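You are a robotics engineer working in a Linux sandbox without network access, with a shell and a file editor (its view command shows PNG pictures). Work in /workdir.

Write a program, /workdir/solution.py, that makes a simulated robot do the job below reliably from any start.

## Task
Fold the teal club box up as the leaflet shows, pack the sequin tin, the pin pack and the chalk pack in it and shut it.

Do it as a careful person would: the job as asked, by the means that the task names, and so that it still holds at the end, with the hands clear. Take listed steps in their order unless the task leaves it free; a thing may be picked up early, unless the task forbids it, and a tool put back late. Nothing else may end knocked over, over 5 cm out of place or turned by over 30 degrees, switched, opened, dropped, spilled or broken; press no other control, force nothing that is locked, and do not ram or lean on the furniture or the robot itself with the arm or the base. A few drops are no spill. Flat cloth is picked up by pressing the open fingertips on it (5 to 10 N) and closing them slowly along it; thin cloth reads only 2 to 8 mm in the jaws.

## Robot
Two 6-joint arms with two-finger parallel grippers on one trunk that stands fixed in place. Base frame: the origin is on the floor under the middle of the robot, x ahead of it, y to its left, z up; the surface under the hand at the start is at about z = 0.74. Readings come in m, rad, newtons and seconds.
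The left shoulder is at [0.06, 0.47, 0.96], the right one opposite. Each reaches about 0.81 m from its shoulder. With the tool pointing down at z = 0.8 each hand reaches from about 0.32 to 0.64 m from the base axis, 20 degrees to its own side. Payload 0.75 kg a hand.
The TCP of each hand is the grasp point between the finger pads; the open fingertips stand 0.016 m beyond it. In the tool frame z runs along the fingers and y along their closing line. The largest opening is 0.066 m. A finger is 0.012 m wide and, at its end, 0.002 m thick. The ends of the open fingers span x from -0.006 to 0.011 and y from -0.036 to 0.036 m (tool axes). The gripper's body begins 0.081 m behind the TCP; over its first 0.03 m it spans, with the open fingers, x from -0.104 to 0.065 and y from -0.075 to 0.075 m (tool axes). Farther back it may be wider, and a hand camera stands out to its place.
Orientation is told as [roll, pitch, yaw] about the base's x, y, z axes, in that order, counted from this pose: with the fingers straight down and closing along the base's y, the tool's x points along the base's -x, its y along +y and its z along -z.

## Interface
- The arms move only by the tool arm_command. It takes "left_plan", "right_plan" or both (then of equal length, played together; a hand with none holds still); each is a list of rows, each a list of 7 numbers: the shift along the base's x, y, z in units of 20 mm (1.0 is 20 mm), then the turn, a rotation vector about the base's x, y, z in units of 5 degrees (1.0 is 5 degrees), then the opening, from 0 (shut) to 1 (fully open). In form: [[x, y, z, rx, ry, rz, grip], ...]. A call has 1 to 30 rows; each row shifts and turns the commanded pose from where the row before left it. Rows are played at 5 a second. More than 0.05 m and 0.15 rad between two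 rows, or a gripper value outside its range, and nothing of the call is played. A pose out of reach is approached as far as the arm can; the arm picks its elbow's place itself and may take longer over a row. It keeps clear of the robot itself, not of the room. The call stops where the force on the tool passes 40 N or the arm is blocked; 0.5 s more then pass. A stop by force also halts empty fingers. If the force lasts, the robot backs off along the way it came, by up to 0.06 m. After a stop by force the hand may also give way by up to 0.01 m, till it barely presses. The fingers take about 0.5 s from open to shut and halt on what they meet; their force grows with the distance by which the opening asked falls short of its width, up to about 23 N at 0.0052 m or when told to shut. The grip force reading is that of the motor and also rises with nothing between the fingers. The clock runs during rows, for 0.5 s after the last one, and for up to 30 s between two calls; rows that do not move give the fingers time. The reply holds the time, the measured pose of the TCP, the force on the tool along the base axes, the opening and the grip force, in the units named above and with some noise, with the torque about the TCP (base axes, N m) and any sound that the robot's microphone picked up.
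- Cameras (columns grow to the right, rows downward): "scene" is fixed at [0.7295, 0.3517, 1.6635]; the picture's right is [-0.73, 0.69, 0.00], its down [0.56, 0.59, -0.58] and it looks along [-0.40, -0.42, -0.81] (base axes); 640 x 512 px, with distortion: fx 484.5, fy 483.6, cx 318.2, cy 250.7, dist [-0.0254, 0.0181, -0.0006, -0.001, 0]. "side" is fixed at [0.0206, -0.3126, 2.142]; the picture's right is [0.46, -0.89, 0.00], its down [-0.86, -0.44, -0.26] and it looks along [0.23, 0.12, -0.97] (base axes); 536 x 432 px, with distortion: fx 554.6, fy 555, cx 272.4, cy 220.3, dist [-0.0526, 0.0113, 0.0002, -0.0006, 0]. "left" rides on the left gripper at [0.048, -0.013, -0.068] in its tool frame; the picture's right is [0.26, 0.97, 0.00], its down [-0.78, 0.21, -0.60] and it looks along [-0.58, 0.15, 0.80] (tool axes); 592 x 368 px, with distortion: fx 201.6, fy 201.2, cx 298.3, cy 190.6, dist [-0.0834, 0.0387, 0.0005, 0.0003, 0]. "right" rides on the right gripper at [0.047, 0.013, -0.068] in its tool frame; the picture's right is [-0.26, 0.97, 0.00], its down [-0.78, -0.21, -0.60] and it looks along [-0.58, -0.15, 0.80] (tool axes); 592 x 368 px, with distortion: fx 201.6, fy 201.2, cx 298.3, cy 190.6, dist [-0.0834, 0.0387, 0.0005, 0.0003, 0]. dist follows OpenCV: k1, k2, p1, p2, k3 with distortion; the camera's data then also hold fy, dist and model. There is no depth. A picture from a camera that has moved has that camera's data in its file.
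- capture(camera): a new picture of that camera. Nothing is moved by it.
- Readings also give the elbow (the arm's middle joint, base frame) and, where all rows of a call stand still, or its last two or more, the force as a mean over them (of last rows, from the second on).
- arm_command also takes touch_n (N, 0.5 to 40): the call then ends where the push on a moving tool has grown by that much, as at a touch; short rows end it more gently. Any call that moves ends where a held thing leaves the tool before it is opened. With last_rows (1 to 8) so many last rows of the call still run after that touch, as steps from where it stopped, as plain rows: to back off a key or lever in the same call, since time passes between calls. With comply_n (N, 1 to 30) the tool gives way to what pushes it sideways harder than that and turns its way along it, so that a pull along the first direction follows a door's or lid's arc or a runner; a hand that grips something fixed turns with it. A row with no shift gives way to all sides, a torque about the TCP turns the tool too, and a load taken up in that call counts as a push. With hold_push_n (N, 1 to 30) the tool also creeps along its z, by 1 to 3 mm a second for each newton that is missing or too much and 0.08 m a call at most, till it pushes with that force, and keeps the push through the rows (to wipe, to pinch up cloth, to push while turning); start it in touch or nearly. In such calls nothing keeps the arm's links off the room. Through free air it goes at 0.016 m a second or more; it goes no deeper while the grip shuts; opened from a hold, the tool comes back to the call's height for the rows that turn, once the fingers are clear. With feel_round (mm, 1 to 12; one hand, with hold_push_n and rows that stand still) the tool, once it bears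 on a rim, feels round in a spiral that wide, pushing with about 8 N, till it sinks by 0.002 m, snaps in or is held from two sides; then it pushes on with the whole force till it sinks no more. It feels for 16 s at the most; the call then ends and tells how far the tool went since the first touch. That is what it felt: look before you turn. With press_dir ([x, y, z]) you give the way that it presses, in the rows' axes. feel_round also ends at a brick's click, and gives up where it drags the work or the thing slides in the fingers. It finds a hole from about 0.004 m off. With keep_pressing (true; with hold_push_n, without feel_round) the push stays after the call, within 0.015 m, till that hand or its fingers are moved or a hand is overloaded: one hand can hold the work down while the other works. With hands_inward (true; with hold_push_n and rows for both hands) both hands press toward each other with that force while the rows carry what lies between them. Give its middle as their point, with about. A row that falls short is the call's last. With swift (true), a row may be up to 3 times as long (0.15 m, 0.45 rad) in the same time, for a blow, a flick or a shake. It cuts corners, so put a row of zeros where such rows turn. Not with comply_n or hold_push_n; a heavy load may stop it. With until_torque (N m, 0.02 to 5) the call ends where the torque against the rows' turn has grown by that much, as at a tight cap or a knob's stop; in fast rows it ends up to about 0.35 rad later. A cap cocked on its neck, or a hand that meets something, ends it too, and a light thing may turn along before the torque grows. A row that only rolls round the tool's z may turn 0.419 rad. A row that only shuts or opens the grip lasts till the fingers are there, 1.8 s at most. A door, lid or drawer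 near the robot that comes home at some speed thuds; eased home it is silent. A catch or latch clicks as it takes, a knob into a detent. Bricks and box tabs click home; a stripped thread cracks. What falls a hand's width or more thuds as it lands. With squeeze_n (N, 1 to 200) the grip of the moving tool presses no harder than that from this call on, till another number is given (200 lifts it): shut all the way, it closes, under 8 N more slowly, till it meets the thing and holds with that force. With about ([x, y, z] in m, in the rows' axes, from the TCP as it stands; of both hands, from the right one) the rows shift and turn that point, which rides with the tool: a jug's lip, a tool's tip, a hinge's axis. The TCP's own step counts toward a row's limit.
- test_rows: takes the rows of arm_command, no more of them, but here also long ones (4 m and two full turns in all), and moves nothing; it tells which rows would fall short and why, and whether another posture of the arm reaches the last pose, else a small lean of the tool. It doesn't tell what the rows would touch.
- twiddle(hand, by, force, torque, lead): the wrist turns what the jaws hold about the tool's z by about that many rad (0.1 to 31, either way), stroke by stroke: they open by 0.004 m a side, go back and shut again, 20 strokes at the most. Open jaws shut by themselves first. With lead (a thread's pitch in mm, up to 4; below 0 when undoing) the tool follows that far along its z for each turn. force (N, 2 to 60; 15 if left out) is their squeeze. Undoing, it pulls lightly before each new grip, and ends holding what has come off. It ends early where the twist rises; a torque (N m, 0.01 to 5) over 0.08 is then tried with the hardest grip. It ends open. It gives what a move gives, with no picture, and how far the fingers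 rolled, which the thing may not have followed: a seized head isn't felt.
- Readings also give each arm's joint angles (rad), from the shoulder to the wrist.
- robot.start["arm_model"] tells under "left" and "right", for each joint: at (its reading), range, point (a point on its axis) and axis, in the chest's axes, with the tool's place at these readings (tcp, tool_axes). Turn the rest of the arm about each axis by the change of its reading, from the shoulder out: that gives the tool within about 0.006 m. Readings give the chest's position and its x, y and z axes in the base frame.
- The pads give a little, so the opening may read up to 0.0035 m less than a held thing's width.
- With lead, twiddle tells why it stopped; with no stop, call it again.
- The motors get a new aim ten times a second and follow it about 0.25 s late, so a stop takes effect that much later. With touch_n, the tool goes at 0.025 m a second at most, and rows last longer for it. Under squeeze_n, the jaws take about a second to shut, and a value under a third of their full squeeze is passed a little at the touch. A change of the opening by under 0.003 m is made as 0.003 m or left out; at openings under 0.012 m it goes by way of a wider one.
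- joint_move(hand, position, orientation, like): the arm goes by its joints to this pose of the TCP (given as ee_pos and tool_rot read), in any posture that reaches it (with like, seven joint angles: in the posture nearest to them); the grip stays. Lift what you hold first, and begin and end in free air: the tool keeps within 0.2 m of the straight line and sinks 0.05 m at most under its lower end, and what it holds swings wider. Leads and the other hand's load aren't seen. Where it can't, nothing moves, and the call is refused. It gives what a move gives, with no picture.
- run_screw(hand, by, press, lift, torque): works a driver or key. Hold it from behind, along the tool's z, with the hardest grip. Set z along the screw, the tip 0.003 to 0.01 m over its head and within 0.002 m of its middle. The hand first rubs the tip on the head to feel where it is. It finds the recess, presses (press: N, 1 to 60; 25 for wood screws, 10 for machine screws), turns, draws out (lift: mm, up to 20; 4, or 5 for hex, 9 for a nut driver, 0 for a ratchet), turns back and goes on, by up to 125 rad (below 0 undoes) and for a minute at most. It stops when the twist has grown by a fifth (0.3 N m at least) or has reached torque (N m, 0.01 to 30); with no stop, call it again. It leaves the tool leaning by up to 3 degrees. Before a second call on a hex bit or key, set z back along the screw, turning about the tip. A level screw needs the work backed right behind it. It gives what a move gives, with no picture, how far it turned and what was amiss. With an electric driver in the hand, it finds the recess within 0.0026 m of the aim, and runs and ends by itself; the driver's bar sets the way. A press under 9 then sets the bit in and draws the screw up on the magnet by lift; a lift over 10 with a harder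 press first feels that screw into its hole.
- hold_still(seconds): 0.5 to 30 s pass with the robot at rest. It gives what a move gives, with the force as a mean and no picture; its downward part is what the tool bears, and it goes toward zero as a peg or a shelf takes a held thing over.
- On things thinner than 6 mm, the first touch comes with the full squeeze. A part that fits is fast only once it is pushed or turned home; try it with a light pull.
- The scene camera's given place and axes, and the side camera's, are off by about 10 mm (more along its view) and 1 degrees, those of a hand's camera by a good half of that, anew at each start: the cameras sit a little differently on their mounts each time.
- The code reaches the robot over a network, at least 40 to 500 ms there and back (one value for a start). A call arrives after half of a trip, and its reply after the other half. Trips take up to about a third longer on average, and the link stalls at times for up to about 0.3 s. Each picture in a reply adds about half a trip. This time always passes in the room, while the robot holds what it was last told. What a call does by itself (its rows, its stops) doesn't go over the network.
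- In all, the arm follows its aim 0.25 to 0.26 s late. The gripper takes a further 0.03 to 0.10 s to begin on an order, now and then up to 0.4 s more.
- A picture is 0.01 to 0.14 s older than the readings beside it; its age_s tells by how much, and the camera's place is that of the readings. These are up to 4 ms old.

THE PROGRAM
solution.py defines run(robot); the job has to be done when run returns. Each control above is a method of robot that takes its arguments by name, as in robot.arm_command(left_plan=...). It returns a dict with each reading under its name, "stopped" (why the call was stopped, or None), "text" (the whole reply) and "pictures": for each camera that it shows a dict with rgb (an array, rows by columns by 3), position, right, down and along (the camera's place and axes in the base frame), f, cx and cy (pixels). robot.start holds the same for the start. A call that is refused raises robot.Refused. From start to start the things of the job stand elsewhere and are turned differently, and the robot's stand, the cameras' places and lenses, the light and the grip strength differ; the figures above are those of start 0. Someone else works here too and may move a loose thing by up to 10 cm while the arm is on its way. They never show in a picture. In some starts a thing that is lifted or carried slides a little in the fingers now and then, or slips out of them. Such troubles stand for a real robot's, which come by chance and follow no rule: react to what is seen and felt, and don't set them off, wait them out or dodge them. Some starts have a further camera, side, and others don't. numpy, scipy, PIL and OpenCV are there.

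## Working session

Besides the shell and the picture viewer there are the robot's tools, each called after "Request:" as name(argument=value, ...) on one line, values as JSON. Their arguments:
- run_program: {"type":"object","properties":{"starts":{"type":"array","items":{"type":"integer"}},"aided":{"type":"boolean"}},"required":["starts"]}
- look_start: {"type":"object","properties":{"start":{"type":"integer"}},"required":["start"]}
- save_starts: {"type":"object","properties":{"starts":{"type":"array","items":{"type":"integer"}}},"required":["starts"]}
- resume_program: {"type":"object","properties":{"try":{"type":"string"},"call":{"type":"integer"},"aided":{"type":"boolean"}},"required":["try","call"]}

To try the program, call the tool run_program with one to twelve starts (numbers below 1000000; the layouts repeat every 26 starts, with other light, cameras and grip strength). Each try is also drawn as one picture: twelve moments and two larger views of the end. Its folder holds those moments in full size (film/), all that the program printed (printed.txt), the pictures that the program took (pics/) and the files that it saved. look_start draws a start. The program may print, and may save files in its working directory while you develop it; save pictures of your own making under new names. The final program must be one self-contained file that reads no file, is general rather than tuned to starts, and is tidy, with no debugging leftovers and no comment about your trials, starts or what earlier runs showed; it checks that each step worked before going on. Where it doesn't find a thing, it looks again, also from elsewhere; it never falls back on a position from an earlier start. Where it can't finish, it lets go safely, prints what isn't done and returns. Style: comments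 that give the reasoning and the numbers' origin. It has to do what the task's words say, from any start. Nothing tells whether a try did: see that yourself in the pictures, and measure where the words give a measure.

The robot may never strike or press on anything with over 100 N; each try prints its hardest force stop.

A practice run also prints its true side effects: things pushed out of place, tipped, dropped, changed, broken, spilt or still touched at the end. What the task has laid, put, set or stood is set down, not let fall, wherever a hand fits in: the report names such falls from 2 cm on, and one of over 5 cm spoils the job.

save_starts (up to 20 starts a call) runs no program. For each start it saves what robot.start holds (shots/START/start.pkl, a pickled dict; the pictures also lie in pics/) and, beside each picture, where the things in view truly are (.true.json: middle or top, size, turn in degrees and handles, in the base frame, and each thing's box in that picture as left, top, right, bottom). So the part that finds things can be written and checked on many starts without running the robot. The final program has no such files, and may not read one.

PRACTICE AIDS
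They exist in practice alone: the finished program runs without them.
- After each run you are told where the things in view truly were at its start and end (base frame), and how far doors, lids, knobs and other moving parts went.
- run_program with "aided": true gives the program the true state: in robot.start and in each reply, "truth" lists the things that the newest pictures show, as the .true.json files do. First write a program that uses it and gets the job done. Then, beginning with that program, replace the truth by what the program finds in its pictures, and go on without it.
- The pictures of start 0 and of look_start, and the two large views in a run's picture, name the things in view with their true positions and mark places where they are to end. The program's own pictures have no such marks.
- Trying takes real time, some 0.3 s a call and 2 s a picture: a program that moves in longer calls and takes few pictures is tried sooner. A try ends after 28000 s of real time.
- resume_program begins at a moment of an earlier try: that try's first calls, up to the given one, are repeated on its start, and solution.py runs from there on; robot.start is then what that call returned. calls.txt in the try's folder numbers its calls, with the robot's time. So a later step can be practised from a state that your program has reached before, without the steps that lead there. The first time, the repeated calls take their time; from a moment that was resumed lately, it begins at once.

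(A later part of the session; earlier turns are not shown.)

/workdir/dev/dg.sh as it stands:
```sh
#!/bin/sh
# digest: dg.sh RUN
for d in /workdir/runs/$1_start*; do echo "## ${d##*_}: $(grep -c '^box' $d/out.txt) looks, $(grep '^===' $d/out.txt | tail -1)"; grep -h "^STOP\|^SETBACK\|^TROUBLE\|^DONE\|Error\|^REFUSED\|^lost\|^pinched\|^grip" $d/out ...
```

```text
start 128: the program ran to its end; ended at 1366 s after 537 calls; force stops 0; side effects: none; picture: runs/074_start128/film.png
truly, at the start (base frame, m): teal club box middle [0.4, 0.003, 0.741], turned 179.0 degrees; sequin tin middle [0.29, -0.387, 0.75], turned 41.0 degrees; teal club box inside top [0.4, 0.001, 0.743], turned 179.0 degrees; pin pack middle [0.387, -0.433, 0.75], turned 92.0 degrees; chalk pack middle [0.501, 0.252, 0.749], turned 50.0 degrees; teal club box right front ear middle [0.292, 0.113, 0.741], turned to -0.0 degrees (shut 90.0, open 0.0); teal club box front wall middle [0.403, 0.109, 0.741], turned to -0.0 degrees (shut 90.0, open 0.0); teal club box wall top middle [0.403, 0.136, 0.741], turned to -0.0 degrees (shut 90.0, open 0.0); teal club box inner wall middle [0.404, 0.163, 0.741], turned to 0.0 degrees (shut 90.0, open 0.0); teal club box right side middle [0.289, 0.005, 0.741], turned to 0.0 degrees (shut 90.0, open 0.0); teal club box right lid wing middle [0.295, -0.204, 0.741], turned to 0.0 degrees (shut 90.0, open 0.0); teal club box lid middle [0.395, -0.203, 0.741], turned to 0.0 degrees (shut 90.0, open 0.0); teal club box lid flap middle [0.393, -0.299, 0.741], turned to 0.0 degrees (shut 90.0, open 0.0); teal club box left front ear middle [0.513, 0.107, 0.741], turned to -0.0 degrees (shut 90.0, open 0.0); teal club box back wall middle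 [0.398, -0.103, 0.741], turned to -0.0 degrees (shut 90.0, open 0.0); teal club box right back ear middle [0.287, -0.1, 0.741], turned to 0.0 degrees (shut 90.0, open 0.0)
truly, at the end (base frame, m): teal club box middle [0.405, 0.005, 0.741], turned 176.0 degrees; sequin tin middle [0.365, -0.012, 0.753], turned -166.0 degrees; teal club box inside top [0.404, 0.003, 0.743], turned 176.0 degrees; pin pack middle [0.444, -0.022, 0.753], turned 176.0 degrees; chalk pack middle [0.405, 0.035, 0.752], turned 175.0 degrees; white lead middle [0.38, 0.503, 0.743]; white plug middle [0.359, 0.599, 0.746], turned 0.0 degrees; white plug middle [0.401, 0.599, 0.746], turned 0.0 degrees; teal club box wall top middle [0.41, 0.083, 0.79], turned to 79.9 degrees (shut 90.0, open 0.0); teal club box right front ear middle [0.353, 0.087, 0.766], turned to 89.6 degrees (shut 90.0, open 0.0); teal club box front wall middle [0.41, 0.087, 0.766], turned to 89.5 degrees (shut 90.0, open 0.0); teal club box inner wall middle [0.41, 0.08, 0.767], turned to 99.1 degrees (shut 90.0, open 0.0); teal club box back wall middle [0.399, -0.077, 0.766], turned to 87.6 degrees (shut 90.0, open 0.0); teal club box right back ear middle [0.34, -0.069, 0.766], turned to 89.4 degrees (shut 90.0, open 0.0); teal club box lid flap middle [0.409, 0.075, 0.763], turned to 84.9 degrees (shut 90.0, open 0.0); teal club box left front ear middle [0.467, 0.079, 0.766], turned to 89.6 degrees (shut 90.0, open 0.0)
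truly, parts that move: teal club box right front ear turns from 90 (shut) to 0 (open) degrees: -0 at the start, -34.8 to 149.7 on the way, 89.6 at the end; teal club box front wall turns from 90 (shut) to 0 (open) degrees: -0 at the start, -0 to 94.2 on the way, 89.5 at the end; teal club box wall top turns from 90 (shut) to 0 (open) degrees: -0 at the start, -0 to 97.3 on the way, 79.9 at the end; teal club box inner wall turns from 90 (shut) to 0 (open) degrees: 0 at the start, 0 to 108 on the way, 99.1 at the end; teal club box right side turns from 90 (shut) to 0 (open) degrees: 0 at the start, 0 to 148.4 on the way, 89.9 at the end; teal club box right lid wing turns from 90 (shut) to 0 (open) degrees: 0 at the start, 0 to 151 on the way, 88 at the end; teal club box lid turns from 90 (shut) to 0 (open) degrees: 0 at the start, -0.1 to 94.9 on the way, 94.9 at the end; teal club box lid flap turns from 90 (shut) to 0 (open) degrees: 0 at the start, 0 to 118 on the way, 84.9 at the end
```

```bash
cd /workdir; ls runs | tail -13; dev/dg.sh 074 70
```

```text
073_start123
074_start105
074_start106
074_start107
074_start109
074_start111
074_start112
074_start113
074_start114
074_start115
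074_start117
074_start118
074_start128
## start105: 32 looks, === mark packed call 564 1386s
 grip chalk pack 0.7 0.0 139s l; SETBACK the chalk pack is not gripped across its width; grip chalk pack 35.7 6.9 181s l; SETBACK the fingertip slipped over the edge; pinched 8.0 881s r; SETBACK the fingertip slipped over the edge; grip sequin tin 48.3 7.9 1246s r; grip pin pack 41.3 7.2 1301s r; grip chalk pack 35.3 7.0 1344s l; DONE cpu 103.06 wall 2277.8;
## start106: 28 looks, === mark ears call 293 727s
 grip chalk pack 35.4 7.4 132s l; SETBACK the fingertip slipped over the edge; STOP call 344 stopped in row 11 (right hand): the held thing left the; SETBACK the right hand was stopped; pinched 8.2 1017s r; STOP call 415 stopped in row 6 (right hand): the held thing left the t; SETBACK the right hand was stopped; pinched 8.2 1113s r; pinched 8.2 1172s r; SETBACK the box has been moved; STOP call 505 stopped in row 7 (right hand): the held thing left the t; SETBACK the right hand was stopped; TROUBLE the front wall is not locked;
## start107: 28 looks, === mark packed call 510 1459s
 grip chalk pack 35.4 7.8 164s l; STOP call 66 stopped in row 8 (left hand): the held thing left the too; SETBACK the left hand was stopped; grip chalk pack 35.4 7.6 222s l; pinched 15.0 950s r; pinched 8.5 953s r; grip sequin tin 48.8 8.4 1301s r; grip pin pack 41.2 6.7 1356s r; grip chalk pack 35.4 7.8 1404s l; DONE cpu 92.23 wall 2355.12;
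## start109: 31 looks, === mark packed call 534 1379s
 grip chalk pack 35.6 8.2 133s l; pinched 12.2 842s r; pinched 8.3 845s r; SETBACK the fingertip slipped over the edge; grip sequin tin 48.9 8.8 1230s r; grip pin pack 41.1 8.8 1279s r; grip chalk pack 35.6 8.6 1337s l; SETBACK the box has been moved; DONE cpu 102.13 wall 2360.78;
## start111: 30 looks, === mark ears call 256 628s
 grip chalk pack 35.3 8.4 120s l; STOP call 69 stopped in row 7 (left hand): the held thing left the too; SETBACK the left hand was stopped; pinched 8.1 780s r; pinched 8.1 903s r; SETBACK the box has been moved; pinched 8.1 1048s r; pinched 8.1 1167s r; pinched 8.1 1253s r; pinched 8.1 1377s r; TROUBLE the front wall is not locked;
## start112: 23 looks, === mark ears call 257 657s
 grip chalk pack 35.5 8.2 137s l; SETBACK the fingertip slipped over the edge; pinched 8.1 815s r; pinched 8.2 858s r; pinched 8.2 900s r; pinched 8.2 944s r; pinched 8.2 987s r; pinched 8.2 1030s r; pinched 8.2 1113s r; TROUBLE the front wall is not locked;
## start113: 32 looks, === mark packed call 546 1446s
 pinched 8.3 844s r;2x SETBACK the fingertip slipped over the edge; grip sequin tin 48.2 7.9 1314s r; grip pin pack 41.3 7.8 1363s r; grip chalk pack 35.6 8.9 1415s l; DONE cpu 106.46 wall 2381.34;
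## start114: 28 looks, === mark packed call 492 1282s
 grip chalk pack 35.5 8.4 147s l; pinched 19.0 798s r; pinched 8.3 801s r; grip sequin tin 48.8 7.7 1127s r; grip pin pack 41.2 7.6 1178s r; grip chalk pack 35.5 8.4 1228s l; SETBACK the box has been moved; DONE cpu 88.45 wall 2209.14;
## start115: 27 looks, === mark packed call 472 1257s
 grip chalk pack 35.5 7.9 129s l; pinched 8.2 762s r; grip sequin tin 48.5 7.7 1104s r; grip pin pack 41.3 6.7 1153s r; grip chalk pack 35.5 8.0 1202s l; SETBACK the box has been moved; DONE cpu 103.21 wall 2187.52;
## start117: 28 looks, === mark packed call 505 1220s
 grip chalk pack 35.6 8.7 134s l; pinched 8.3 733s r; grip sequin tin 48.8 8.6 1043s r; grip pin pack 0.0 0.0 1088s r; SETBACK the pin pack is not gripped across its width; grip pin pack 41.3 7.3 1129s r; grip chalk pack 35.6 7.9 1185s l; DONE cpu 88.79 wall 2124.82;
## start118: 26 looks, === mark ears call 240 612s
 grip chalk pack 35.3 7.6 126s l; pinched 8.0 763s r; pinched 8.0 859s r; pinched 8.0 953s r; pinched 8.0 1045s r; pinched 8.0 1107s r; pinched 8.0 1206s r; pinched 8.0 1305s r; TROUBLE the front wall is not locked;
## start128: 26 looks, === mark packed call 495 1244s
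 grip chalk pack 35.7 7.5 154s l; pinched 18.0 778s l; pinched 8.1 780s l; grip sequin tin 48.7 8.9 1112s r; grip pin pack 41.2 7.2 1164s r; grip chalk pack 35.3 8.1 1216s l; DONE cpu 83.39 wall 2117.66;
```

```bash
cd /workdir; for s in 112 118; do echo "#### $s"; sed -n '/^=== mark ears/,$p' runs/074_start$s/out.txt | grep -v '^confirm\|^pair\|^hold\|^item\|^tight\|^move' | cut -c1-230 | head -48; done
```

```text
#### 112
=== mark ears call 257 657s
touch 686s r tip -2.5 -179.8 -0.6 | miss -3.7 1.2 -0.6 | F -0 -14 2 | 
lift 691s r tip -2.7 -166.2 34.4 | miss -3.2 2.3 0.6 | F -3 -14 8 | 
dwell 705s r tip -2.5 -53.8 83.9 | miss -1.5 -1.0 0.6 | F 0 -3 0 | 93.7
fit 396 481 {}
box c279 725s q82 399 -64 0.9 (-1 1 0.9) front 60/52 top 0/3 inner 0/13 lfe 91/82
square 743s r tip 86.3 -41.0 39.3 | miss 0.8 0.7 0.3 | F 6 2 -3 | 92.0
square 746s r tip 103.3 -42.6 85.7 | miss -1.9 -1.3 1.9 | F 0 -0 -1 | 86.9
square 768s l tip -88.2 48.0 37.8 | miss -0.5 2.2 -1.3 | F -3 2 -2 | 91.9
square 770s l tip -109.0 44.8 84.6 | miss 0.9 -0.7 2.6 | F 0 -1 -1 | 89.7
fit 529 607 {}
box c301 787s q87 398 -65 0.6 (-2 1 0.6) front 58/51 inner 0/13 rs 87 rfe 84 ls 91 lfe 86
roll 812s r tip -3.3 -54.8 13.7 | miss -1.7 1.5 1.8 | F -1 1 2 | 88.6 96.4 58.5
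pinched 8.1 815s r tip -2.3 -76.1 13.0 | miss 0.5 -4.9 -0.3 | F 0 -2 -2 | 90.3 69.4 110.7
dragged 819s r tip -2.6 -72.1 7.3 | miss -0.8 -4.5 -5.6 | F 3 19 10 | 89.6 80.2 100.2 | box 400.2 -71.6 -0.2 0.0 heard: click, click
left 821s r tip -5.8 -77.8 80.8 | miss -3.3 -1.2 0.5 | F -1 0 -2 | 89.5 80.0 99.0
fit 417 473 {}
box c318 833s q88 398 -71 0.1 (-2 1 0.2) front 90 top 56/80 inner 90/99 rs 89 rfe 81/90 ls 91 lfe 86/90
roll 855s r tip -4.8 -59.4 10.0 | miss -1.9 -3.3 -1.9 | F -0 -1 0 | 89.5 80.1 98.9
pinched 8.2 858s r tip -4.3 -76.2 9.5 | miss -0.1 -0.1 0.1 | F 1 2 -4 | 89.9 81.0 99.6
dragged 862s r tip -4.6 -72.1 3.4 | miss -1.6 -3.7 -5.9 | F 2 19 12 | 89.6 81.5 99.0 | box 400.2 -76.6 -0.6 0.0
left 864s r tip -3.3 -78.1 76.5 | miss 1.3 -1.5 0.1 | F 0 -0 0 | 89.5 81.2 97.8
fit 411 475 {}
box c334 875s q87 397 -75 -0.3 (-2 1 0.2) front 90 top 55/81 inner 98 rs 89 rfe 89 ls 91 lfe 90
roll 897s r tip -4.4 -58.9 10.0 | miss -1.8 -2.5 -1.9 | F -1 -1 0 | 89.5 81.3 97.7
pinched 8.2 900s r tip -4.2 -76.5 10.0 | miss -0.1 -0.1 0.1 | F 2 1 -4 | 89.8 82.2 98.4
dragged 904s r tip -4.6 -72.1 3.5 | miss 0.9 -3.1 -6.3 | F 1 19 11 | 89.6 82.6 97.9 | box 401.4 -80.0 -0.1 0.0
left 907s r tip -3.5 -75.8 77.8 | miss 1.2 0.7 1.3 | F 0 -0 -1 | 89.5 82.0 97.1
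fit 390 452 {}
box c350 918s q86 401 -78 0.4 (-0 2 0.4) front 89 top 55/82 inner 90/97 rs 91 rfe 89 ls 89 lfe 90
roll 941s r tip -1.3 -59.4 11.5 | miss -0.8 -3.5 -0.4 | F -1 -1 1 | 89.5 82.1 97.0
pinched 8.2 944s r tip -0.4 -76.4 11.4 | miss -0.1 -0.1 0.1 | F 1 2 -2 | 89.9 82.9 97.7
dragged 948s r tip -0.1 -72.3 7.3 | miss 0.6 -2.6 -4.0 | F 3 20 12 | 89.6 83.3 97.3 | box 402.2 -83.4 0.2 0.0
left 951s r tip 1.8 -77.0 79.6 | miss 1.7 -0.5 -0.7 | F 2 -1 -1 | 89.5 82.6 96.5
fit 398 497 {}
box c367 962s q80 399 -82 0.2 (-2 1 0.2) front 89 top 56/83 inner 90/96 rs 89 rfe 90 ls 91 lfe 90
roll 984s r tip -5.4 -57.9 10.0 | miss -1.9 -2.4 -1.9 | F -1 -1 1 | 89.4 82.7 96.4 | box 403.2 -85.2 0.0 0.0
pinched 8.2 987s r tip -4.7 -75.9 9.8 | miss 0.1 -0.1 0.3 | F 1 1 -4 | 90.0 83.3 97.3
dragged 991s r tip -4.5 -72.3 5.5 | miss 0.2 -2.5 -4.2 | F 3 20 12 | 89.5 83.7 96.8 | box 403.6 -87.4 0.3 0.0
left 994s r tip -4.0 -76.5 77.4 | miss 0.5 0.1 -1.1 | F -1 -0 -1 | 89.4 83.1 96.0
fit 382 448 {}
box c383 1005s q85 402 -86 0.4 (-2 1 0.1) front 90 top 51/83 inner 90/96 rs 89 rfe 89 ls 91 lfe 90
roll 1027s r tip -1.9 -58.0 12.3 | miss 0.6 -1.3 0.4 | F -0 0 0 | 89.4 83.1 96.0
pinched 8.2 1030s r tip -1.4 -76.2 11.5 | miss 0.1 -0.0 0.1 | F 1 0 -2 | 90.1 83.9 96.7
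dragged 1034s r tip -1.3 -72.0 7.4 | miss 0.0 -2.9 -3.9 | F 1 19 12 | 89.5 84.2 96.4 | box 404.4 -91.6 0.3 0.0
left 1036s r tip -0.9 -77.4 81.6 | miss 0.4 -1.1 1.3 | F -0 0 -2 | 89.4 83.6 95.5
fit 385 450 {}
box c399 1047s q86 403 -90 0.3 (-2 1 0.0) front 90 top 51/84 inner 90/96 rs 89 rfe 88 ls 91 lfe 90
#### 118
=== mark ears call 240 612s
touch 639s r tip -3.2 -188.9 -0.5 | miss -2.6 0.7 -0.4 | F -2 -16 3 | 
lift 643s r tip -2.8 -172.7 37.0 | miss -1.8 5.1 3.2 | F -2 -13 8 | 
dwell 658s r tip 0.6 -61.2 85.5 | miss 0.5 0.4 2.1 | F 1 -3 1 | 92.8
fit 419 466 {}
box c262 681s q90 400 -66 -0.1 (1 -8 -1.1) front 54 top 12/3 inner 0/16
square 700s r tip 86.6 -52.3 39.1 | miss 0.2 1.9 0.1 | F 5 3 -2 | 92.0
square 702s r tip 107.1 -54.0 84.5 | miss -0.4 0.6 1.7 | F 2 0 -1 | 88.5
square 724s l tip -83.5 41.5 36.2 | miss 0.6 2.5 -2.8 | F -4 0 -2 | 91.9
square 727s l tip -104.6 39.5 83.6 | miss -0.7 0.1 0.0 | F -0 0 -1 | 86.5
fit 434 494 {}
box c283 737s q88 400 -66 0.1 (1 -7 -1.0) top 10/3 inner 0/16 rs 88 rfe 83 ls 88
roll 760s r tip -0.7 -61.2 17.5 | miss -1.3 4.3 5.5 | F -1 -1 8 | 90.5 23.7 124.0 | box 398.4 -59.0 0.9 0.0
pinched 8.0 763s r tip -0.8 -85.9 15.3 | miss 0.0 -4.7 -0.7 | F -1 -3 1 | 90.6 56.9 122.2
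dragged 767s r tip -0.6 -82.1 12.4 | miss -0.3 -2.0 -2.8 | F 3 17 14 | 90.5 59.8 119.7 | box 398.4 -61.0 0.9 0.0
left 769s r tip -1.5 -84.6 87.3 | miss -0.8 1.9 2.0 | F -0 0 -1 | 52.2 31.8 70.2
presser 11 0.69 0.0
pressed 16 777s r tip -2.1 -82.5 52.4 | miss -1.5 1.4 0.4 | F 1 3 13 | 49.0 34.8 86.9
pressed 22 779s r tip -2.1 -81.7 51.0 | miss -1.4 2.3 -1.0 | F 2 2 18 | 49.4 34.8 88.7
pressed 27 781s r tip -1.7 -81.7 50.8 | miss -1.5 2.3 -1.2 | F 4 4 23 | 49.3 34.8 88.7
fit 342 500 {'front': (0, 9), 'inner': (0, 54), 'left front ear': (7, 22)}
fit 361 499 {'front': (0, 9), 'inner': (7, 52), 'left front ear': (7, 22)}
fit 363 500 {'front': (0, 9), 'inner': (9, 54), 'left front ear': (7, 22)}
box c307 792s q73 401 -69 -0.2 (2 -8 -1.1) front 42/49 top 79/32 inner 79/70 rs 89 rfe 91/86 ls 86 lfe 89/84
square 818s l tip -82.7 40.8 36.5 | miss 0.0 2.6 -2.5 | F -4 0 -2 | 91.9
square 820s l tip -97.0 38.7 87.5 | miss -0.4 0.4 0.9 | F 1 -1 -1 | 86.5
fit 360 491 {'inner': (25, 56), 'left front ear': (7, 22)}
fit 336 439 {}
box c320 831s q77 400 -69 -0.3 (2 -8 -1.1) front 42/49 top 91/32 inner 12/70 ls 87
roll 856s r tip -1.9 -63.7 13.6 | miss -2.2 2.5 1.6 | F -0 1 3 | 89.0 45.9 108.5
pinched 8.0 859s r tip -1.9 -85.9 12.0 | miss -0.1 -0.1 0.2 | F 2 2 -2 | 90.6 58.6 120.8
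dragged 863s r tip -2.0 -82.5 7.9 | miss -0.8 -3.0 -4.0 | F 3 18 13 | 90.5 60.2 119.3 | box 398.4 -64.2 0.6 0.0
left 866s r tip -2.7 -84.9 83.0 | miss -0.9 1.9 2.1 | F -0 -0 -2 | 52.2 33.3 70.5
presser 11 0.69 0.0
pressed 16 875s r tip -2.9 -82.8 51.6 | miss -1.2 1.6 -0.4 | F 1 3 14 | 49.2 36.1 86.6
pressed 22 877s r tip -2.6 -82.4 50.8 | miss -0.9 2.0 -1.1 | F 2 3 20 | 49.4 36.1 87.4
pressed 27 879s r tip -2.6 -82.4 50.7 | miss -0.8 2.0 -1.3 | F 1 4 24 | 49.4 35.8 87.7
fit 290 468 {'inner': (12, 63), 'left back ear': (13, 38)}
fit 325 438 {'front': (0, 9), 'left front ear': (5, 26)}
fit 327 411 {}
box c346 890s q80 401 -73 -0.3 (2 -9 -0.7) front 38/49 top 71/33 inner 44/70 rs 89 rfe 88 ls 86 lfe 72/84
square 912s l tip -83.3 39.9 36.7 | miss -0.3 2.5 -2.3 | F -5 2 -2 | 92.0
square 915s l tip -99.4 37.9 88.0 | miss -2.4 0.3 1.5 | F -0 -0 -2 | 86.5
fit 349 462 {'inner': (28, 62)}
fit 363 463 {}
box c359 925s q78 400 -71 -0.4 (2 -7 -0.9) front 39/49 top 86/33 inner 28/70 ls 87 lfe 73/84
roll 950s r tip -2.0 -63.5 12.6 | miss -3.1 1.6 0.6 | F -0 1 1 | 88.9 47.1 107.8
pinched 8.0 953s r tip -2.3 -86.1 10.7 | miss 0.0 -0.0 0.3 | F 0 1 -5 | 90.6 58.7 120.7
```

```bash
cd /workdir; cat dev/b_rig.py | sed -n 60,174p; cat dev/x_dbg.py
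```

```text
        self.opening = reading[self.name + '_opening']
        self.force = vec(*reading[self.name + '_force'])

    @property
    def q(self):
        return self.solve(self.read_place, self.read_axes) + self.zero

    def postures(self, points, axes, opening, finger=0):
        """Joint angles at which a fingertip has its lowest corner at the points."""
        corner = np.abs(axes[..., 2, :2]) @ TIP_HALF[:, None] * UP
        return self.solve(points + corner - (axes @ pad(finger, opening)[..., None])[..., 0], axes)

    def trace(self, points, axes, opening, force=ZERO, finger=0):
        """The path on which a fingertip passes the points and pushes with that force."""
        points = np.atleast_2d(points)
        q = self.postures(points, np.broadcast_to(axes, (len(points), 3, 3)), opening, finger)
        return Path(q, opening, self.torques(q, force, pad(finger, opening)))

    def tip(self, finger=0):
        """Where a fingertip's lowest corner is now."""
        return self.point(self.q, pad(finger, self.opening)) - np.abs(self.pose(self.q)[1][2, :2]) @ TIP_HALF * UP

    def rows(self, path):
        """The rows of arm_command for a path. Each joint is aimed past its goal by its sag, its friction and the
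        twist that the wanted torque takes."""
        aims = []
        for q, change, torque, weight in zip(path.q, np.diff(np.r_[self.goal.q, path.q], axis=0), path.torque,
                                             self.weight(path.q)):
            # In a joint that stands still the friction fades, and the lead against it would turn into a push.
            fading = .3 if torque.any() and np.abs(change).max() < 1e-5 else 1
            self.heading = np.clip(self.heading * fading + change / rad(.08), -1, 1)
            aims.append(q + torque / STIFFNESS + self.heading * (DEAD_BAND + LOAD_BAND * np.abs(weight)) - SAG * weight)
        places, axes = self.pose(aims - self.zero + self.trim)
        places, axes = np.r_[[self.aim[0]], places], np.r_[[self.aim[1]], axes]
        self.aim, self.goal = (places[-1], axes[-1]), path[-1:]
        return np.c_[np.diff(places, axis=0) / .02, deg(turn_between(axes[:-1], axes[1:])) / 5,
                     np.clip(path.opening / FULL_OPENING, 0, 1) * (self.load is None)]

    def learn_aim(self):
        """The true aim is not told at the start or after a stop. A miss in free air shows how far off ours is."""
        (place, axes), (goal, goal_axes) = self.pose(self.q), self.pose(self.goal.q[-1])
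        self.aim = (self.aim[0] + self.aim_doubt[0] * (place - goal),
                    spin(self.aim_doubt[1] * turn_between(goal_axes, axes)) @ self.aim[1])
        self.aim_doubt = np.maximum(self.aim_doubt / (1 + self.aim_doubt), .08)


class Rig:
    """Both arms."""
    clicks = 0      # as many as the microphone has heard

    def __init__(self, robot):
        self.robot = robot
        self.reply = robot.start
        self.arms = {name: Arm(name, robot.start) for name in ('left', 'right')}

    def other(self, arm):
        return self.arms['left' if arm.name == 'right' else 'right']

    def take(self, reply):
        self.reply = reply
        self.clicks += sum(line.count('click') for line in reply['text'].splitlines() if line.startswith('heard'))
        for arm in self.arms.values():
            arm.read(reply)

    def command(self, plans, **options):
        """Sends the arms' rows and tells whether all of them were played."""
        try:
            self.take(self.robot.arm_command(**{arm.name + '_plan': rows for arm, rows in plans.items()}, **options))
        except self.robot.Refused:
            log('REFUSED', sys.exc_info()[1])
            return False
        stopped(self)
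        return not self.reply['stopped'] and 'out of reach' not in self.reply['text']

    def play(self, paths):
        """Plays the arms' paths together and tells whether they ran to their end."""
        length = max(map(len, paths.values()))
        plans = {arm: arm.rows(path.held(length - len(path))) for arm, path in paths.items()}
        # A row may go 0.05 m and 0.15 rad, which is 2.5 and 1.72 in its units; longer ones are split.
        parts = np.ceil(np.max([np.maximum(norm(p[:, :3], axis=1) / 2.45, norm(p[:, 3:6], axis=1) / 1.68)
                                for p in plans.values()] + [np.ones(length)], axis=0)).astype(int)
        plans = {arm: np.repeat(np.c_[p[:, :6] / parts[:, None], p[:, 6]], parts, axis=0) for arm, p in plans.items()}
        for first in range(0, parts.sum(), 30):
            if not self.command({arm: plan[first:first + 30].tolist() for arm, plan in plans.items()}):
                for arm in self.arms.values():
                    arm.aim, arm.aim_doubt = (arm.read_place, arm.read_axes), vec(1, 1)
                    arm.goal = Path(arm.q, arm.goal.opening)
                return False
        return True

    def jaws(self, arm, opening, **options):
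        """Opens or shuts the jaws with the arm at rest."""
        row = [0] * 6 + [min(opening / FULL_OPENING, 1)]
        self.command({arm: [row, row]}, **options)
        arm.goal = Path(arm.goal.q, opening, arm.goal.torque)

    def settle(self, arm, within=.6 * MM, tries=3):
        """Brings an arm that is in free air onto its goal."""
        for _ in range(tries):
            miss = arm.goal.q[-1] - arm.q
            if norm(arm.point(arm.goal.q[-1]) - arm.point(arm.q)) < within:
                break
            # A joint that has to turn back must cross its dead band first.
            back = (np.abs(miss) > rad(.06)) & (miss * arm.heading < 0)
            arm.heading = np.where(back, np.sign(miss), arm.heading)
            arm.trim = arm.trim + np.where(back, -.3, .8) * miss
            self.play({arm: arm.goal})


def swing(first, last, opening, pace=1.):
    """The path straight through joint space; at pace 1 a row turns no joint by more than 0.09 rad, the wrist's roll by
    0.14 rad."""
    rows = np.ceil((np.abs(last - first) / vec(.08, .08, .09, .14, .12, .14)).max() / pace) + 1
    share = np.arange(1, rows + 1)[:, None] / rows
    return Path(first + (last - first) * share, opening)
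import builtins, pickle, time, os, sys
_f = open('out.txt', 'w')
np.set_printoptions(precision=1, suppress=True, linewidth=220)
def log(*a, **k): builtins.print(*[round(float(x), 2) if isinstance(x, float) else x for x in a], **k, file=_f, flush=True)
def odd(r): return [l[:200] for l in r['text'].split('\n') if not l.startswith(('stops so', 'left_', 'right_', 'chest', 'time', 'left joints', 'right joints'))] or ''
NAMES = {n: n for n in PANELS if n != 'base'} | {'front': 'front wall', 'top': 'wall top', 'inner': 'inner wall', 'back': 'back wall', 'flap': 'lid flap', 'left wing': 'left lid wing', 'right wing': 'right lid wing'}
TRUTH = {}
def truth(r):
    TRUTH.update({t['name'].replace('teal club box ', ''): t for t in r.get('truth') or []}); return TRUTH
def true_box(r):
    T = truth(r)
    if 'teal club box' not in T: return None
    b = T['teal club box']; now = {t['name'].replace('teal club box ', '') for t in r.get('truth') or []}
    st = {n: T[m]['now'] for n, m in NAMES.items() if m in T} | {'x': b['centre'][0], 'y': b['centre'][1], 'yaw': b['yaw']}
    use = [n for n in NAMES if NAMES[n] in now and PANELS[n][0] == 'base']
    if use:
        def res(x):
            B = Box(st | dict(zip(('x', 'y', 'yaw'), x)))
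            return np.concatenate([(B.at(n, *PANELS[n][1]) - T[NAMES[n]]['pivot'])[:2] for n in use] + [x[:2] - b['centre'][:2], [(x[2] - b['yaw']) * .001]])
        st |= dict(zip(('x', 'y', 'yaw'), least_squares(res, [st['x'], st['y'], st['yaw']], x_scale=[.001, .001, 1]).x))
    return Box(st)
def say(rig, tag, arm, names=(), last=[None]):
    finger = getattr(arm, 'finger', 0); arm = getattr(arm, 'arm', arm)
    T = truth(rig.reply); B = true_box(rig.reply) or rig.box; g = arm.goal; tip = pad(finger, g.opening[-1]); loc = lambda p: (p - B.middle) @ B.axes * 1000 + [0, 0, 1.5]
    c = lambda v: ' '.join('%.1f' % x for x in v); now = vec(B.state['x'] * 1000, B.state['y'] * 1000, B.state['yaw'], T.get('teal club box', {}).get('tilt', 0))
    moved = last[0] is None or np.abs(now - last[0]).max() > 1.4
    if moved: last[0] = now
    log(tag, '%.0fs' % rig.reply['time_s'], arm.name[0], 'tip', c(loc(arm.tip(finger))), '| miss', c(loc(arm.point(arm.q, pad(finger, arm.opening))) - loc(arm.point(g.q[-1], tip))), '| F', ' '.join('%.0f' % x for x in arm.force @ B.axes), '|', c([B.state[n] for n in names]), *(['| box', c(now)] if moved else []), *odd(rig.reply))
class Counted:
    def __init__(self, robot, n=0): self._r, self.n, self.start, self.Refused = robot, n, robot.start, robot.Refused
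    def __getattr__(self, k):
        f = getattr(self._r, k)
        def call(**a): self.n += 1; return f(**a)
        return call
class _P(pickle.Pickler):
    def persistent_id(self, o):
        if isinstance(o, type) and globals().get(o.__name__) is o and o.__module__ == __name__: return o.__name__
        if isinstance(o, Counted): return 'robot'
class _U(pickle.Unpickler):
    def persistent_load(self, k): return self.robot if k == 'robot' else globals()[k]
def mark(job, name):
    reply, job.reply = job.reply, None
    with open(name + '.ckpt', 'wb') as f: _P(f).dump((job.robot.n, TRUTH, job))
    job.reply = reply; log('=== mark', name, 'call', job.robot.n, '%.0fs' % reply['time_s'])
def restore(robot, run, name):
    u = _U(open('/workdir/runs/%s/%s.ckpt' % (run, name), 'rb')); u.robot = Counted(robot); u.robot.n, T, job = u.load(); TRUTH.update(T); job.take(robot.start); return job
SHOWN = []
def keep(job, reply, camera):
    truth(reply); SHOWN.extend(reply.get('truth') or []); p = dict(reply['pictures'][camera]); p['rgb'] = cv2.imencode('.png', p['rgb'])[1]
    with open('views.pkl', 'ab') as f: pickle.dump(dict(kind='view', camera=camera, n=getattr(job.robot, 'n', 0), t=job.reply['time_s'], picture=p, truth=reply.get('truth'), arms={n: dict(vars(a)) | {'goal': None} for n, a in job.arms.items()}, box=job.box and job.box.state, items={n: (i.pose, i.floor) for n, i in job.items.items()}), f)
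def short(k): return ''.join(w[0] for w in k.split()) if ' ' in k else k
def stopped(rig):
    if rig.reply['stopped'] or 'out of reach' in rig.reply['text']: log('STOP call', rig.robot.n, (rig.reply['stopped'] or str(odd(rig.reply)))[:130])
def looked(job, box, share, expected, last={}):
    T = {t['name'].replace('teal club box ', ''): t for t in SHOWN}; B = true_box({'truth': list(SHOWN)}) if 'teal club box' in T else None; SHOWN.clear()
    tr = {n: T[m]['now'] for n, m in NAMES.items() if m in T}
    log('box c%d %.0fs q%.0f' % (job.robot.n, job.reply['time_s'], share * 100), '%.0f %.0f %.1f' % (*box.pose[:2] * 1e3, box.pose[2]), *(['(%.0f %.0f %.1f)' % tuple(B.change_to(box.pose) * [1e3, 1e3, 1])] if B else []),
        ' '.join('%s %.0f' % (short(k), box.state[k]) + ('/%.0f' % tr[k] if abs(tr.get(k, box.state[k]) - box.state[k]) > 3 else '') for k in PANELS if k in expected or abs(last.get(k, 0) - box.state[k]) > 5 or abs(tr.get(k, box.state[k]) - box.state[k]) > 6))
    last.update(box.state)
    with open('views.pkl', 'ab') as f: pickle.dump(dict(kind='look', before=job.box.state, expected=expected, true=(B or box).state | tr, found=box.state), f)
def noticed(job, item, fit, last={}):
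    t = TRUTH.get(item.name)
    if item.name not in last or last[item.name].offset(item) > .005: log('item', item.name[:3], '%.0f' % (fit * 100), item.pose * [1e3, 1e3, 1], *([(item.pose - [*t['centre'][:2], t['yaw']]) * [1e3, 1e3, 1], t['tilt']] if t else []))
    last[item.name] = item
def resume(robot, run, name, changes={}, look=True):
    job = restore(robot, run, name); job.holds.clear(); B = true_box(robot.start)
    for arm in job.arms.values(): arm.aim, arm.aim_doubt, arm.goal, arm.trim = (arm.read_place, arm.read_axes), vec(1, 1), Path(arm.q, arm.opening), np.zeros(6)
    job.box = job.box.changed(changes)
    if look: job.look()
    return job
def queued():
    lines = open('/workdir/dev/queue.txt').read().split('\n'); open('/workdir/dev/queue.txt', 'w').write('\n'.join(lines[1:])); log('Q', lines[0]); return eval(lines[0])
```

```bash
cd /workdir; for d in runs/074_start* runs/062_start*; do echo "${d##*/}: $(sed -n '/^=== mark ears/,$p' $d/out.txt | grep -m1 '^box.*front' | sed 's/.*front/front/' | cut -c1-44) || $(sed -n '/^=== mark ears/,$p' $d/out.txt | grep -m1 '^roll' | cut -d'|' -f2-4) || $(grep -m1 '^dragged' $d/out.txt | cut -d'|' -f4- | sed 's/| box [^h]*//')"; done; sed -n 1,75p dev/c_box.py
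```

```text
074_start105: front 61/53 top 0/3 inner 0/13 ||  miss -2.4 2.8 2.2 | F -2 1 4 | 88.6 97.3 55.9 ||  89.6 80.1 100.4 
074_start106: front 55/51 top 9/3 inner 0/17 lfe 79 ||  miss -0.7 4.2 4.8 | F 0 2 5 | 90.3 25.6 124.5 ||  90.5 59.7 119.7 
074_start107: front 56/53 top 9/3 inner 0/15 ||  miss -1.5 5.0 3.7 | F -1 2 5 | 88.5 97.2 54.2 ||  89.6 79.5 100.9
074_start109: front 56/51 top 8/4 inner 0/15 ||  miss -1.7 4.9 4.0 | F 0 2 4 | 88.5 97.2 54.9  ||  89.6 80.3 100.2 heard: click, click
074_start111: front 56/51 top 11/3 inner 0/16 ||  miss 0.2 2.2 5.4 | F -2 0 10 | 89.6 33.9 118.6 ||  90.5 60.1 119.4 
074_start112: front 60/52 top 0/3 inner 0/13 lfe 91/82 ||  miss -1.7 1.5 1.8 | F -1 1 2 | 88.6 96.4 58.5 ||  89.6 80.2 100.2 heard: click, click
074_start113: front 54 top 14/3 inner 0/15 lfe 83 ||  miss -2.5 4.2 1.7 | F -0 1 4 | 88.5 92.8 60.7 ||  89.7 76.4 103.9 
074_start114: front 54 top 13/4 inner 0/13 ||  miss -2.1 3.0 3.4 | F -2 -0 6 | 88.5 97.4 52.6 ||  89.6 80.3 100.2 heard: click, click
074_start115: front 62/52 top 0/3 inner 0/14 lfe 21/83 ||  miss -1.2 4.4 1.3 | F -1 1 3 | 90.0 97.6 53.8 ||  89.6 80.2 100.2 heard: click, click
074_start117: front 55 top 7/3 inner 0/11 ||  miss -0.9 3.1 3.7 | F 0 1 5 | 88.5 97.4 53.8 ||  89.6 80.2 100.2 heard: click, click
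074_start118: front 54 top 12/3 inner 0/16 ||  miss -1.3 4.3 5.5 | F -1 -1 8 | 90.5 23.7 124.0  ||  90.5 59.8 119.7 
074_start128: front 53 top 15/4 inner 0/14 ||  miss 1.1 1.6 3.7 | F 1 1 5 | 88.6 97.3 54.1 ||  89.6 79.8 100.7 
062_start104: front 61/54 top 0/10 inner 0 ||  || 
062_start108: front 55 top 9 inner 0 rfe 85 ||  || 
062_start110: front 59/52 top 0/9 inner 0 lfe 94/81 ||  || 
062_start116: front 55 top 9 inner 0 ||  || 
062_start119: front 59/52 top 0/10 inner 0/4 ||  || 
062_start123: front 55 top 8 inner 0 ||  || 


# ---------------------------------------------------------------- the box

CARD = 3 * MM


def mirrored(outline):
    return [(-x, y) for x, y in outline[::-1]]


def symmetric(half):
    return half + mirrored(half)


# The flat blank in mm, measured from pictures: x to its right, y toward the lid, the origin in the base's middle.
# Each panel has its parent, a point on its crease, the direction away from the crease, and its outline.
PANELS = {
    'base': (None, (0, 0), (0, 1), symmetric([(86.5, -81.6), (86.5, 81.6)])),
    'front': ('base', (0, -81.6), (0, -1), symmetric([(85, -129.6), (85, -81.6)])),
    'top': ('front', (0, -129.6), (0, -1), symmetric([(83, -136.4), (83, -129.6)])),
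    'inner': ('top', (0, -136.4), (0, -1), symmetric([(30, -182.5), (32, -185), (63, -185), (65, -182.5),
                                                      (81.5, -182.5), (81.5, -136.4)])),
    'back': ('base', (0, 81.6), (0, 1), symmetric([(85, 81.6), (85, 129.6)])),
    'lid': ('back', (0, 129.6), (0, 1), symmetric([(82, 129.6), (82, 282.5)])),
    'flap': ('lid', (0, 282.5), (0, 1), symmetric([(77, 282.5), (65, 322)])),
    'right side': ('base', (86.5, 0), (1, 0), [(86.5, -78.3), (134.5, -78.3), (134.5, 78.3), (86.5, 78.3)]),
    'right front ear': ('right side', (88.5, -78.3), (0, -1),
                        [(88.5, -78.3), (88.5, -137), (122.5, -137), (133, -118), (133, -78.3)]),
    'right back ear': ('right side', (88.5, 78.3), (0, 1),
                       [(88.5, 78.3), (133, 78.3), (133, 113), (122.5, 132), (88.5, 132)]),
    'right wing': ('lid', (82, 0), (1, 0),
                   [(82, 132.5), (91, 140), (101, 150), (112, 162), (121, 177), (121, 261), (82, 276.5)]),
}
PANELS.update({name.replace('right', 'left'): (parent.replace('right', 'left'), (-crease[0], crease[1]),
                                               (-away[0], away[1]), mirrored(outline))
               for name, (parent, crease, away, outline) in PANELS.items() if 'right' in name})
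OUTLINES = {name: np.array(panel[3]) * MM for name, panel in PANELS.items()}
RANGES = {name: (-40, 124) if 'ear' in name else (0, 108 if name == 'inner' else 96) for name in PANELS}
HULLS = {name: (sides[:, :2], -sides[:, 2]) for name, outline in OUTLINES.items() for sides in [ConvexHull(outline).equations]}


class Box:
    """Where the box is (x, y of the base's middle, yaw in degrees) and how far each crease is folded (degrees)."""

    def __init__(self, state):
        self.state = {name: 0. for name in PANELS} | state
        self.axes = about(2, rad(self.state['yaw']))
        self.middle = vec(self.state['x'], self.state['y'], TABLE + CARD / 2)
        self.pose = vec(*self.middle[:2], self.state['yaw'])
        self.frames = {'base': (self.axes, self.middle)}

    def changed(self, changes):
        return Box(self.state | changes)

    def change_to(self, pose):
        change = pose - self.pose
        return vec(*change[:2], (change[2] + 180) % 360 - 180)

    def frame(self, name):
        """Rotation and shift that take a panel from its place in the flat blank to the base frame."""
        if name not in self.frames:
            parent, crease, away, _ = PANELS[name]
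            axes, shift = self.frame(parent)
            fold = about(1, -away[0] * rad(self.state[name])) if away[0] else about(0, away[1] * rad(self.state[name]))
            crease = vec(*crease, 0) * MM
            self.frames[name] = axes @ fold, shift + axes @ (crease - fold @ crease)
        return self.frames[name]

    @cached_property
    def stacks(self):
        """All panels' rotations and all their shifts."""
        return [np.array(stack) for stack in zip(*map(self.frame, PANELS))]

    def at(self, name, x, y, z=0):
```

```bash
cd /workdir/dev; cat t_roll.py; echo; cat t_roll2.py; for s in 106 111; do sed -n '/^=== mark ears/,$p' ../runs/074_start$s/out.txt | grep '^box\|^roll\|^STOP\|^SETB\|^touch\|^lift' | head -9 | cut -c1-150; done; sed -n 1,62p e_plan.py
```

```text
def main(robot):
    run, changes = queued()
    job = resume(robot, run, "ears", changes, False); job.look({'front': 50, 'top': 50, 'inner': 50}); job.square_side = lambda side: 0; job.fold_front(); log('DONE', job.clicks)

def main(robot):
    job = resume(robot, '062_start110', 'ears', {'front': 89, 'top': 70, 'inner': 110, 'right side': 89, 'left side': 89}, False); self = job; box = job.box; N = ['front', 'top', 'inner']
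    arm = job.front_hand; other = job.other(arm)
    def tell(tag, a=arm): say(self, tag + ' o%.1f' % (arm.opening * 1e3), a, N)
    tell('start'); tell('holder', other)
    self.jaws(arm, .024); tell('open')
    for k in range(4):
        self.command({arm: [[0, 0, .875, 0, 0, 0, .024 / FULL_OPENING]]}); tell('up')
    for k in range(3):
        self.command({other: [[0, 0, 1, 0, 0, 0, 0]]}); tell('holder up', other)
    self.take(self.robot.hold_still(seconds=10)); self.jaws(arm, .024); tell('wait')
touch 759s r tip -0.2 -181.0 0.2 | miss -1.2 1.0 0.2 | F 1 -15 4 | 
lift 763s r tip -0.8 -164.5 38.1 | miss 0.6 6.1 3.7 | F -1 -12 8 | 
box c316 802s q83 400 -59 -0.8 (-2 2 0.5) front 55/51 top 9/3 inner 0/17 lfe 79
box c337 857s q89 400 -60 -1.2 (-2 2 0.5) inner 0/16 rs 85 ls 91
STOP call 344 stopped in row 11 (right hand): the held thing left the tool; the commanded pose is now the measured one
SETBACK the right hand was stopped
box c355 910s q85 409 -58 -1.9 (-2 1 -0.3) front 47/51 top 41/9 inner 41/70 rs 86 rfe 83 ls 89 lfe 86
box c369 951s q84 399 -64 0.2 (-2 0 0.5) top 41/9 inner 42/70
box c384 991s q82 398 -63 -0.0 (-2 1 0.5) top 41/9 inner 41/70 rs 87
touch 657s r tip 7.4 -179.9 0.9 | miss -3.2 1.4 0.9 | F -1 -15 5 | 
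lift 661s r tip 6.5 -163.7 38.6 | miss -2.9 5.5 3.4 | F -3 -12 8 | 
box c278 696s q86 401 -69 0.6 (8 0 0.1) front 56/51 top 11/3 inner 0/16
box c300 756s q92 401 -68 0.7 (8 1 0.4) top 10/3 inner 0/16 rs 86 ls 88
roll 776s r tip 7.8 -54.2 17.3 | miss 0.2 2.2 5.4 | F -2 0 10 | 89.6 33.9 118.6
box c323 807s q76 402 -74 0.5 (8 0 0.2) front 46 top 84/32 inner 35/70 rs 87 rfe 90/83 ls 86 lfe 90/84
box c347 872s q89 402 -74 0.6 (9 0 0.3) top 46/32 inner 50/70 rs 86 ls 88 lfe 56/84
roll 899s r tip 8.0 -52.6 15.7 | miss -0.4 5.1 3.8 | F 0 2 4 | 88.9 45.1 107.1 | box 394.4 -75.4 0.3 0.0
box c374 932s q82 404 -78 0.8 (8 1 0.1) front 47/52 top 93/34 inner 10/70 rs 87 rfe 90/84 ls 87 lfe 56/85


# ---------------------------------------------------------------- planning the moves

PLATE_FRONT, PLATE_TOP = .185, .835
UPPER_ARM_BALLS = np.arange(len(BALL_RADII)) >= len(BALL_RADII) - len(LINK_SHARES)


def plate_gap(balls):
    x, _, z = np.moveaxis(balls, -1, 0)
    return np.where(UPPER_ARM_BALLS, 1, np.hypot(np.maximum(x - PLATE_FRONT, 0), np.maximum(z - PLATE_TOP, 0))) - BALL_RADII


def bench_gap(balls):
    """Each ball's distance from the table, which the fingers may touch, and from the robot's plate."""
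    return np.minimum(np.where(FINGERS, 1, balls[..., 2] - TABLE - BALL_RADII), plate_gap(balls))


class Room:
    """The bounds of the work place: the leaflet's leaning stand ahead, a wall to the right, and other people's things to
    the far left. They are drawn tight, so they are waived over any spot where an item has been seen lying free."""

    def __init__(self):
        self.free_spots = []

    def distance(self, points):
        x, y, z = np.moveaxis(points, -1, 0)
        leaflet = np.maximum((.60 - x) * .87 + (z - TABLE) * .5, np.abs(y + .12) - .30)
        least = np.min([leaflet, y + .62, np.max([.54 - x, .41 - y, z - .95], axis=0)], axis=0)
        for spot in self.free_spots:
            least = np.maximum(least, .095 - norm(points[..., :2] - spot, axis=-1))
        return least


def box_gap(balls, box):
    """Each ball's distance from the box; for those well above it, their height over it will do."""
    gap = balls[..., 2] - box.top
    near = gap - BALL_RADII < .06
    gap[near] = box.distance(balls[near])
    return gap - BALL_RADII


def thing_gap(balls, things):
    return np.min([np.ones(balls.shape[:-1])] + [thing.distance(balls) - BALL_RADII for thing in things], axis=0)


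def arm_gap(postures, swept):
    """For each of an arm's postures, given as balls, the least distance from all that the other arm sweeps."""
    radii = np.resize(BALL_RADII, swept.size // 3)
    gaps = (cdist(postures.reshape(-1, 3), swept.reshape(-1, 3)) - radii).min(1)
    return (gaps.reshape(postures.shape[:-1]) - BALL_RADII).min(-1)


class Way:
    """Row by row: where a fingertip is, its push, the jaws' opening, how far the hand has turned (a rotation vector),
    and the box as it should then stand."""

    def __init__(self, box, point, opening=0., force=ZERO, turn=ZERO):
        self.columns = [box], [point], [opening], [force], [turn]
        self.boxes, self.points, self.openings, self.forces, self.turns = self.columns

    def to(self, point=None, force=None, opening=None, box=None, turn=None, step=.012, rows=1):
```

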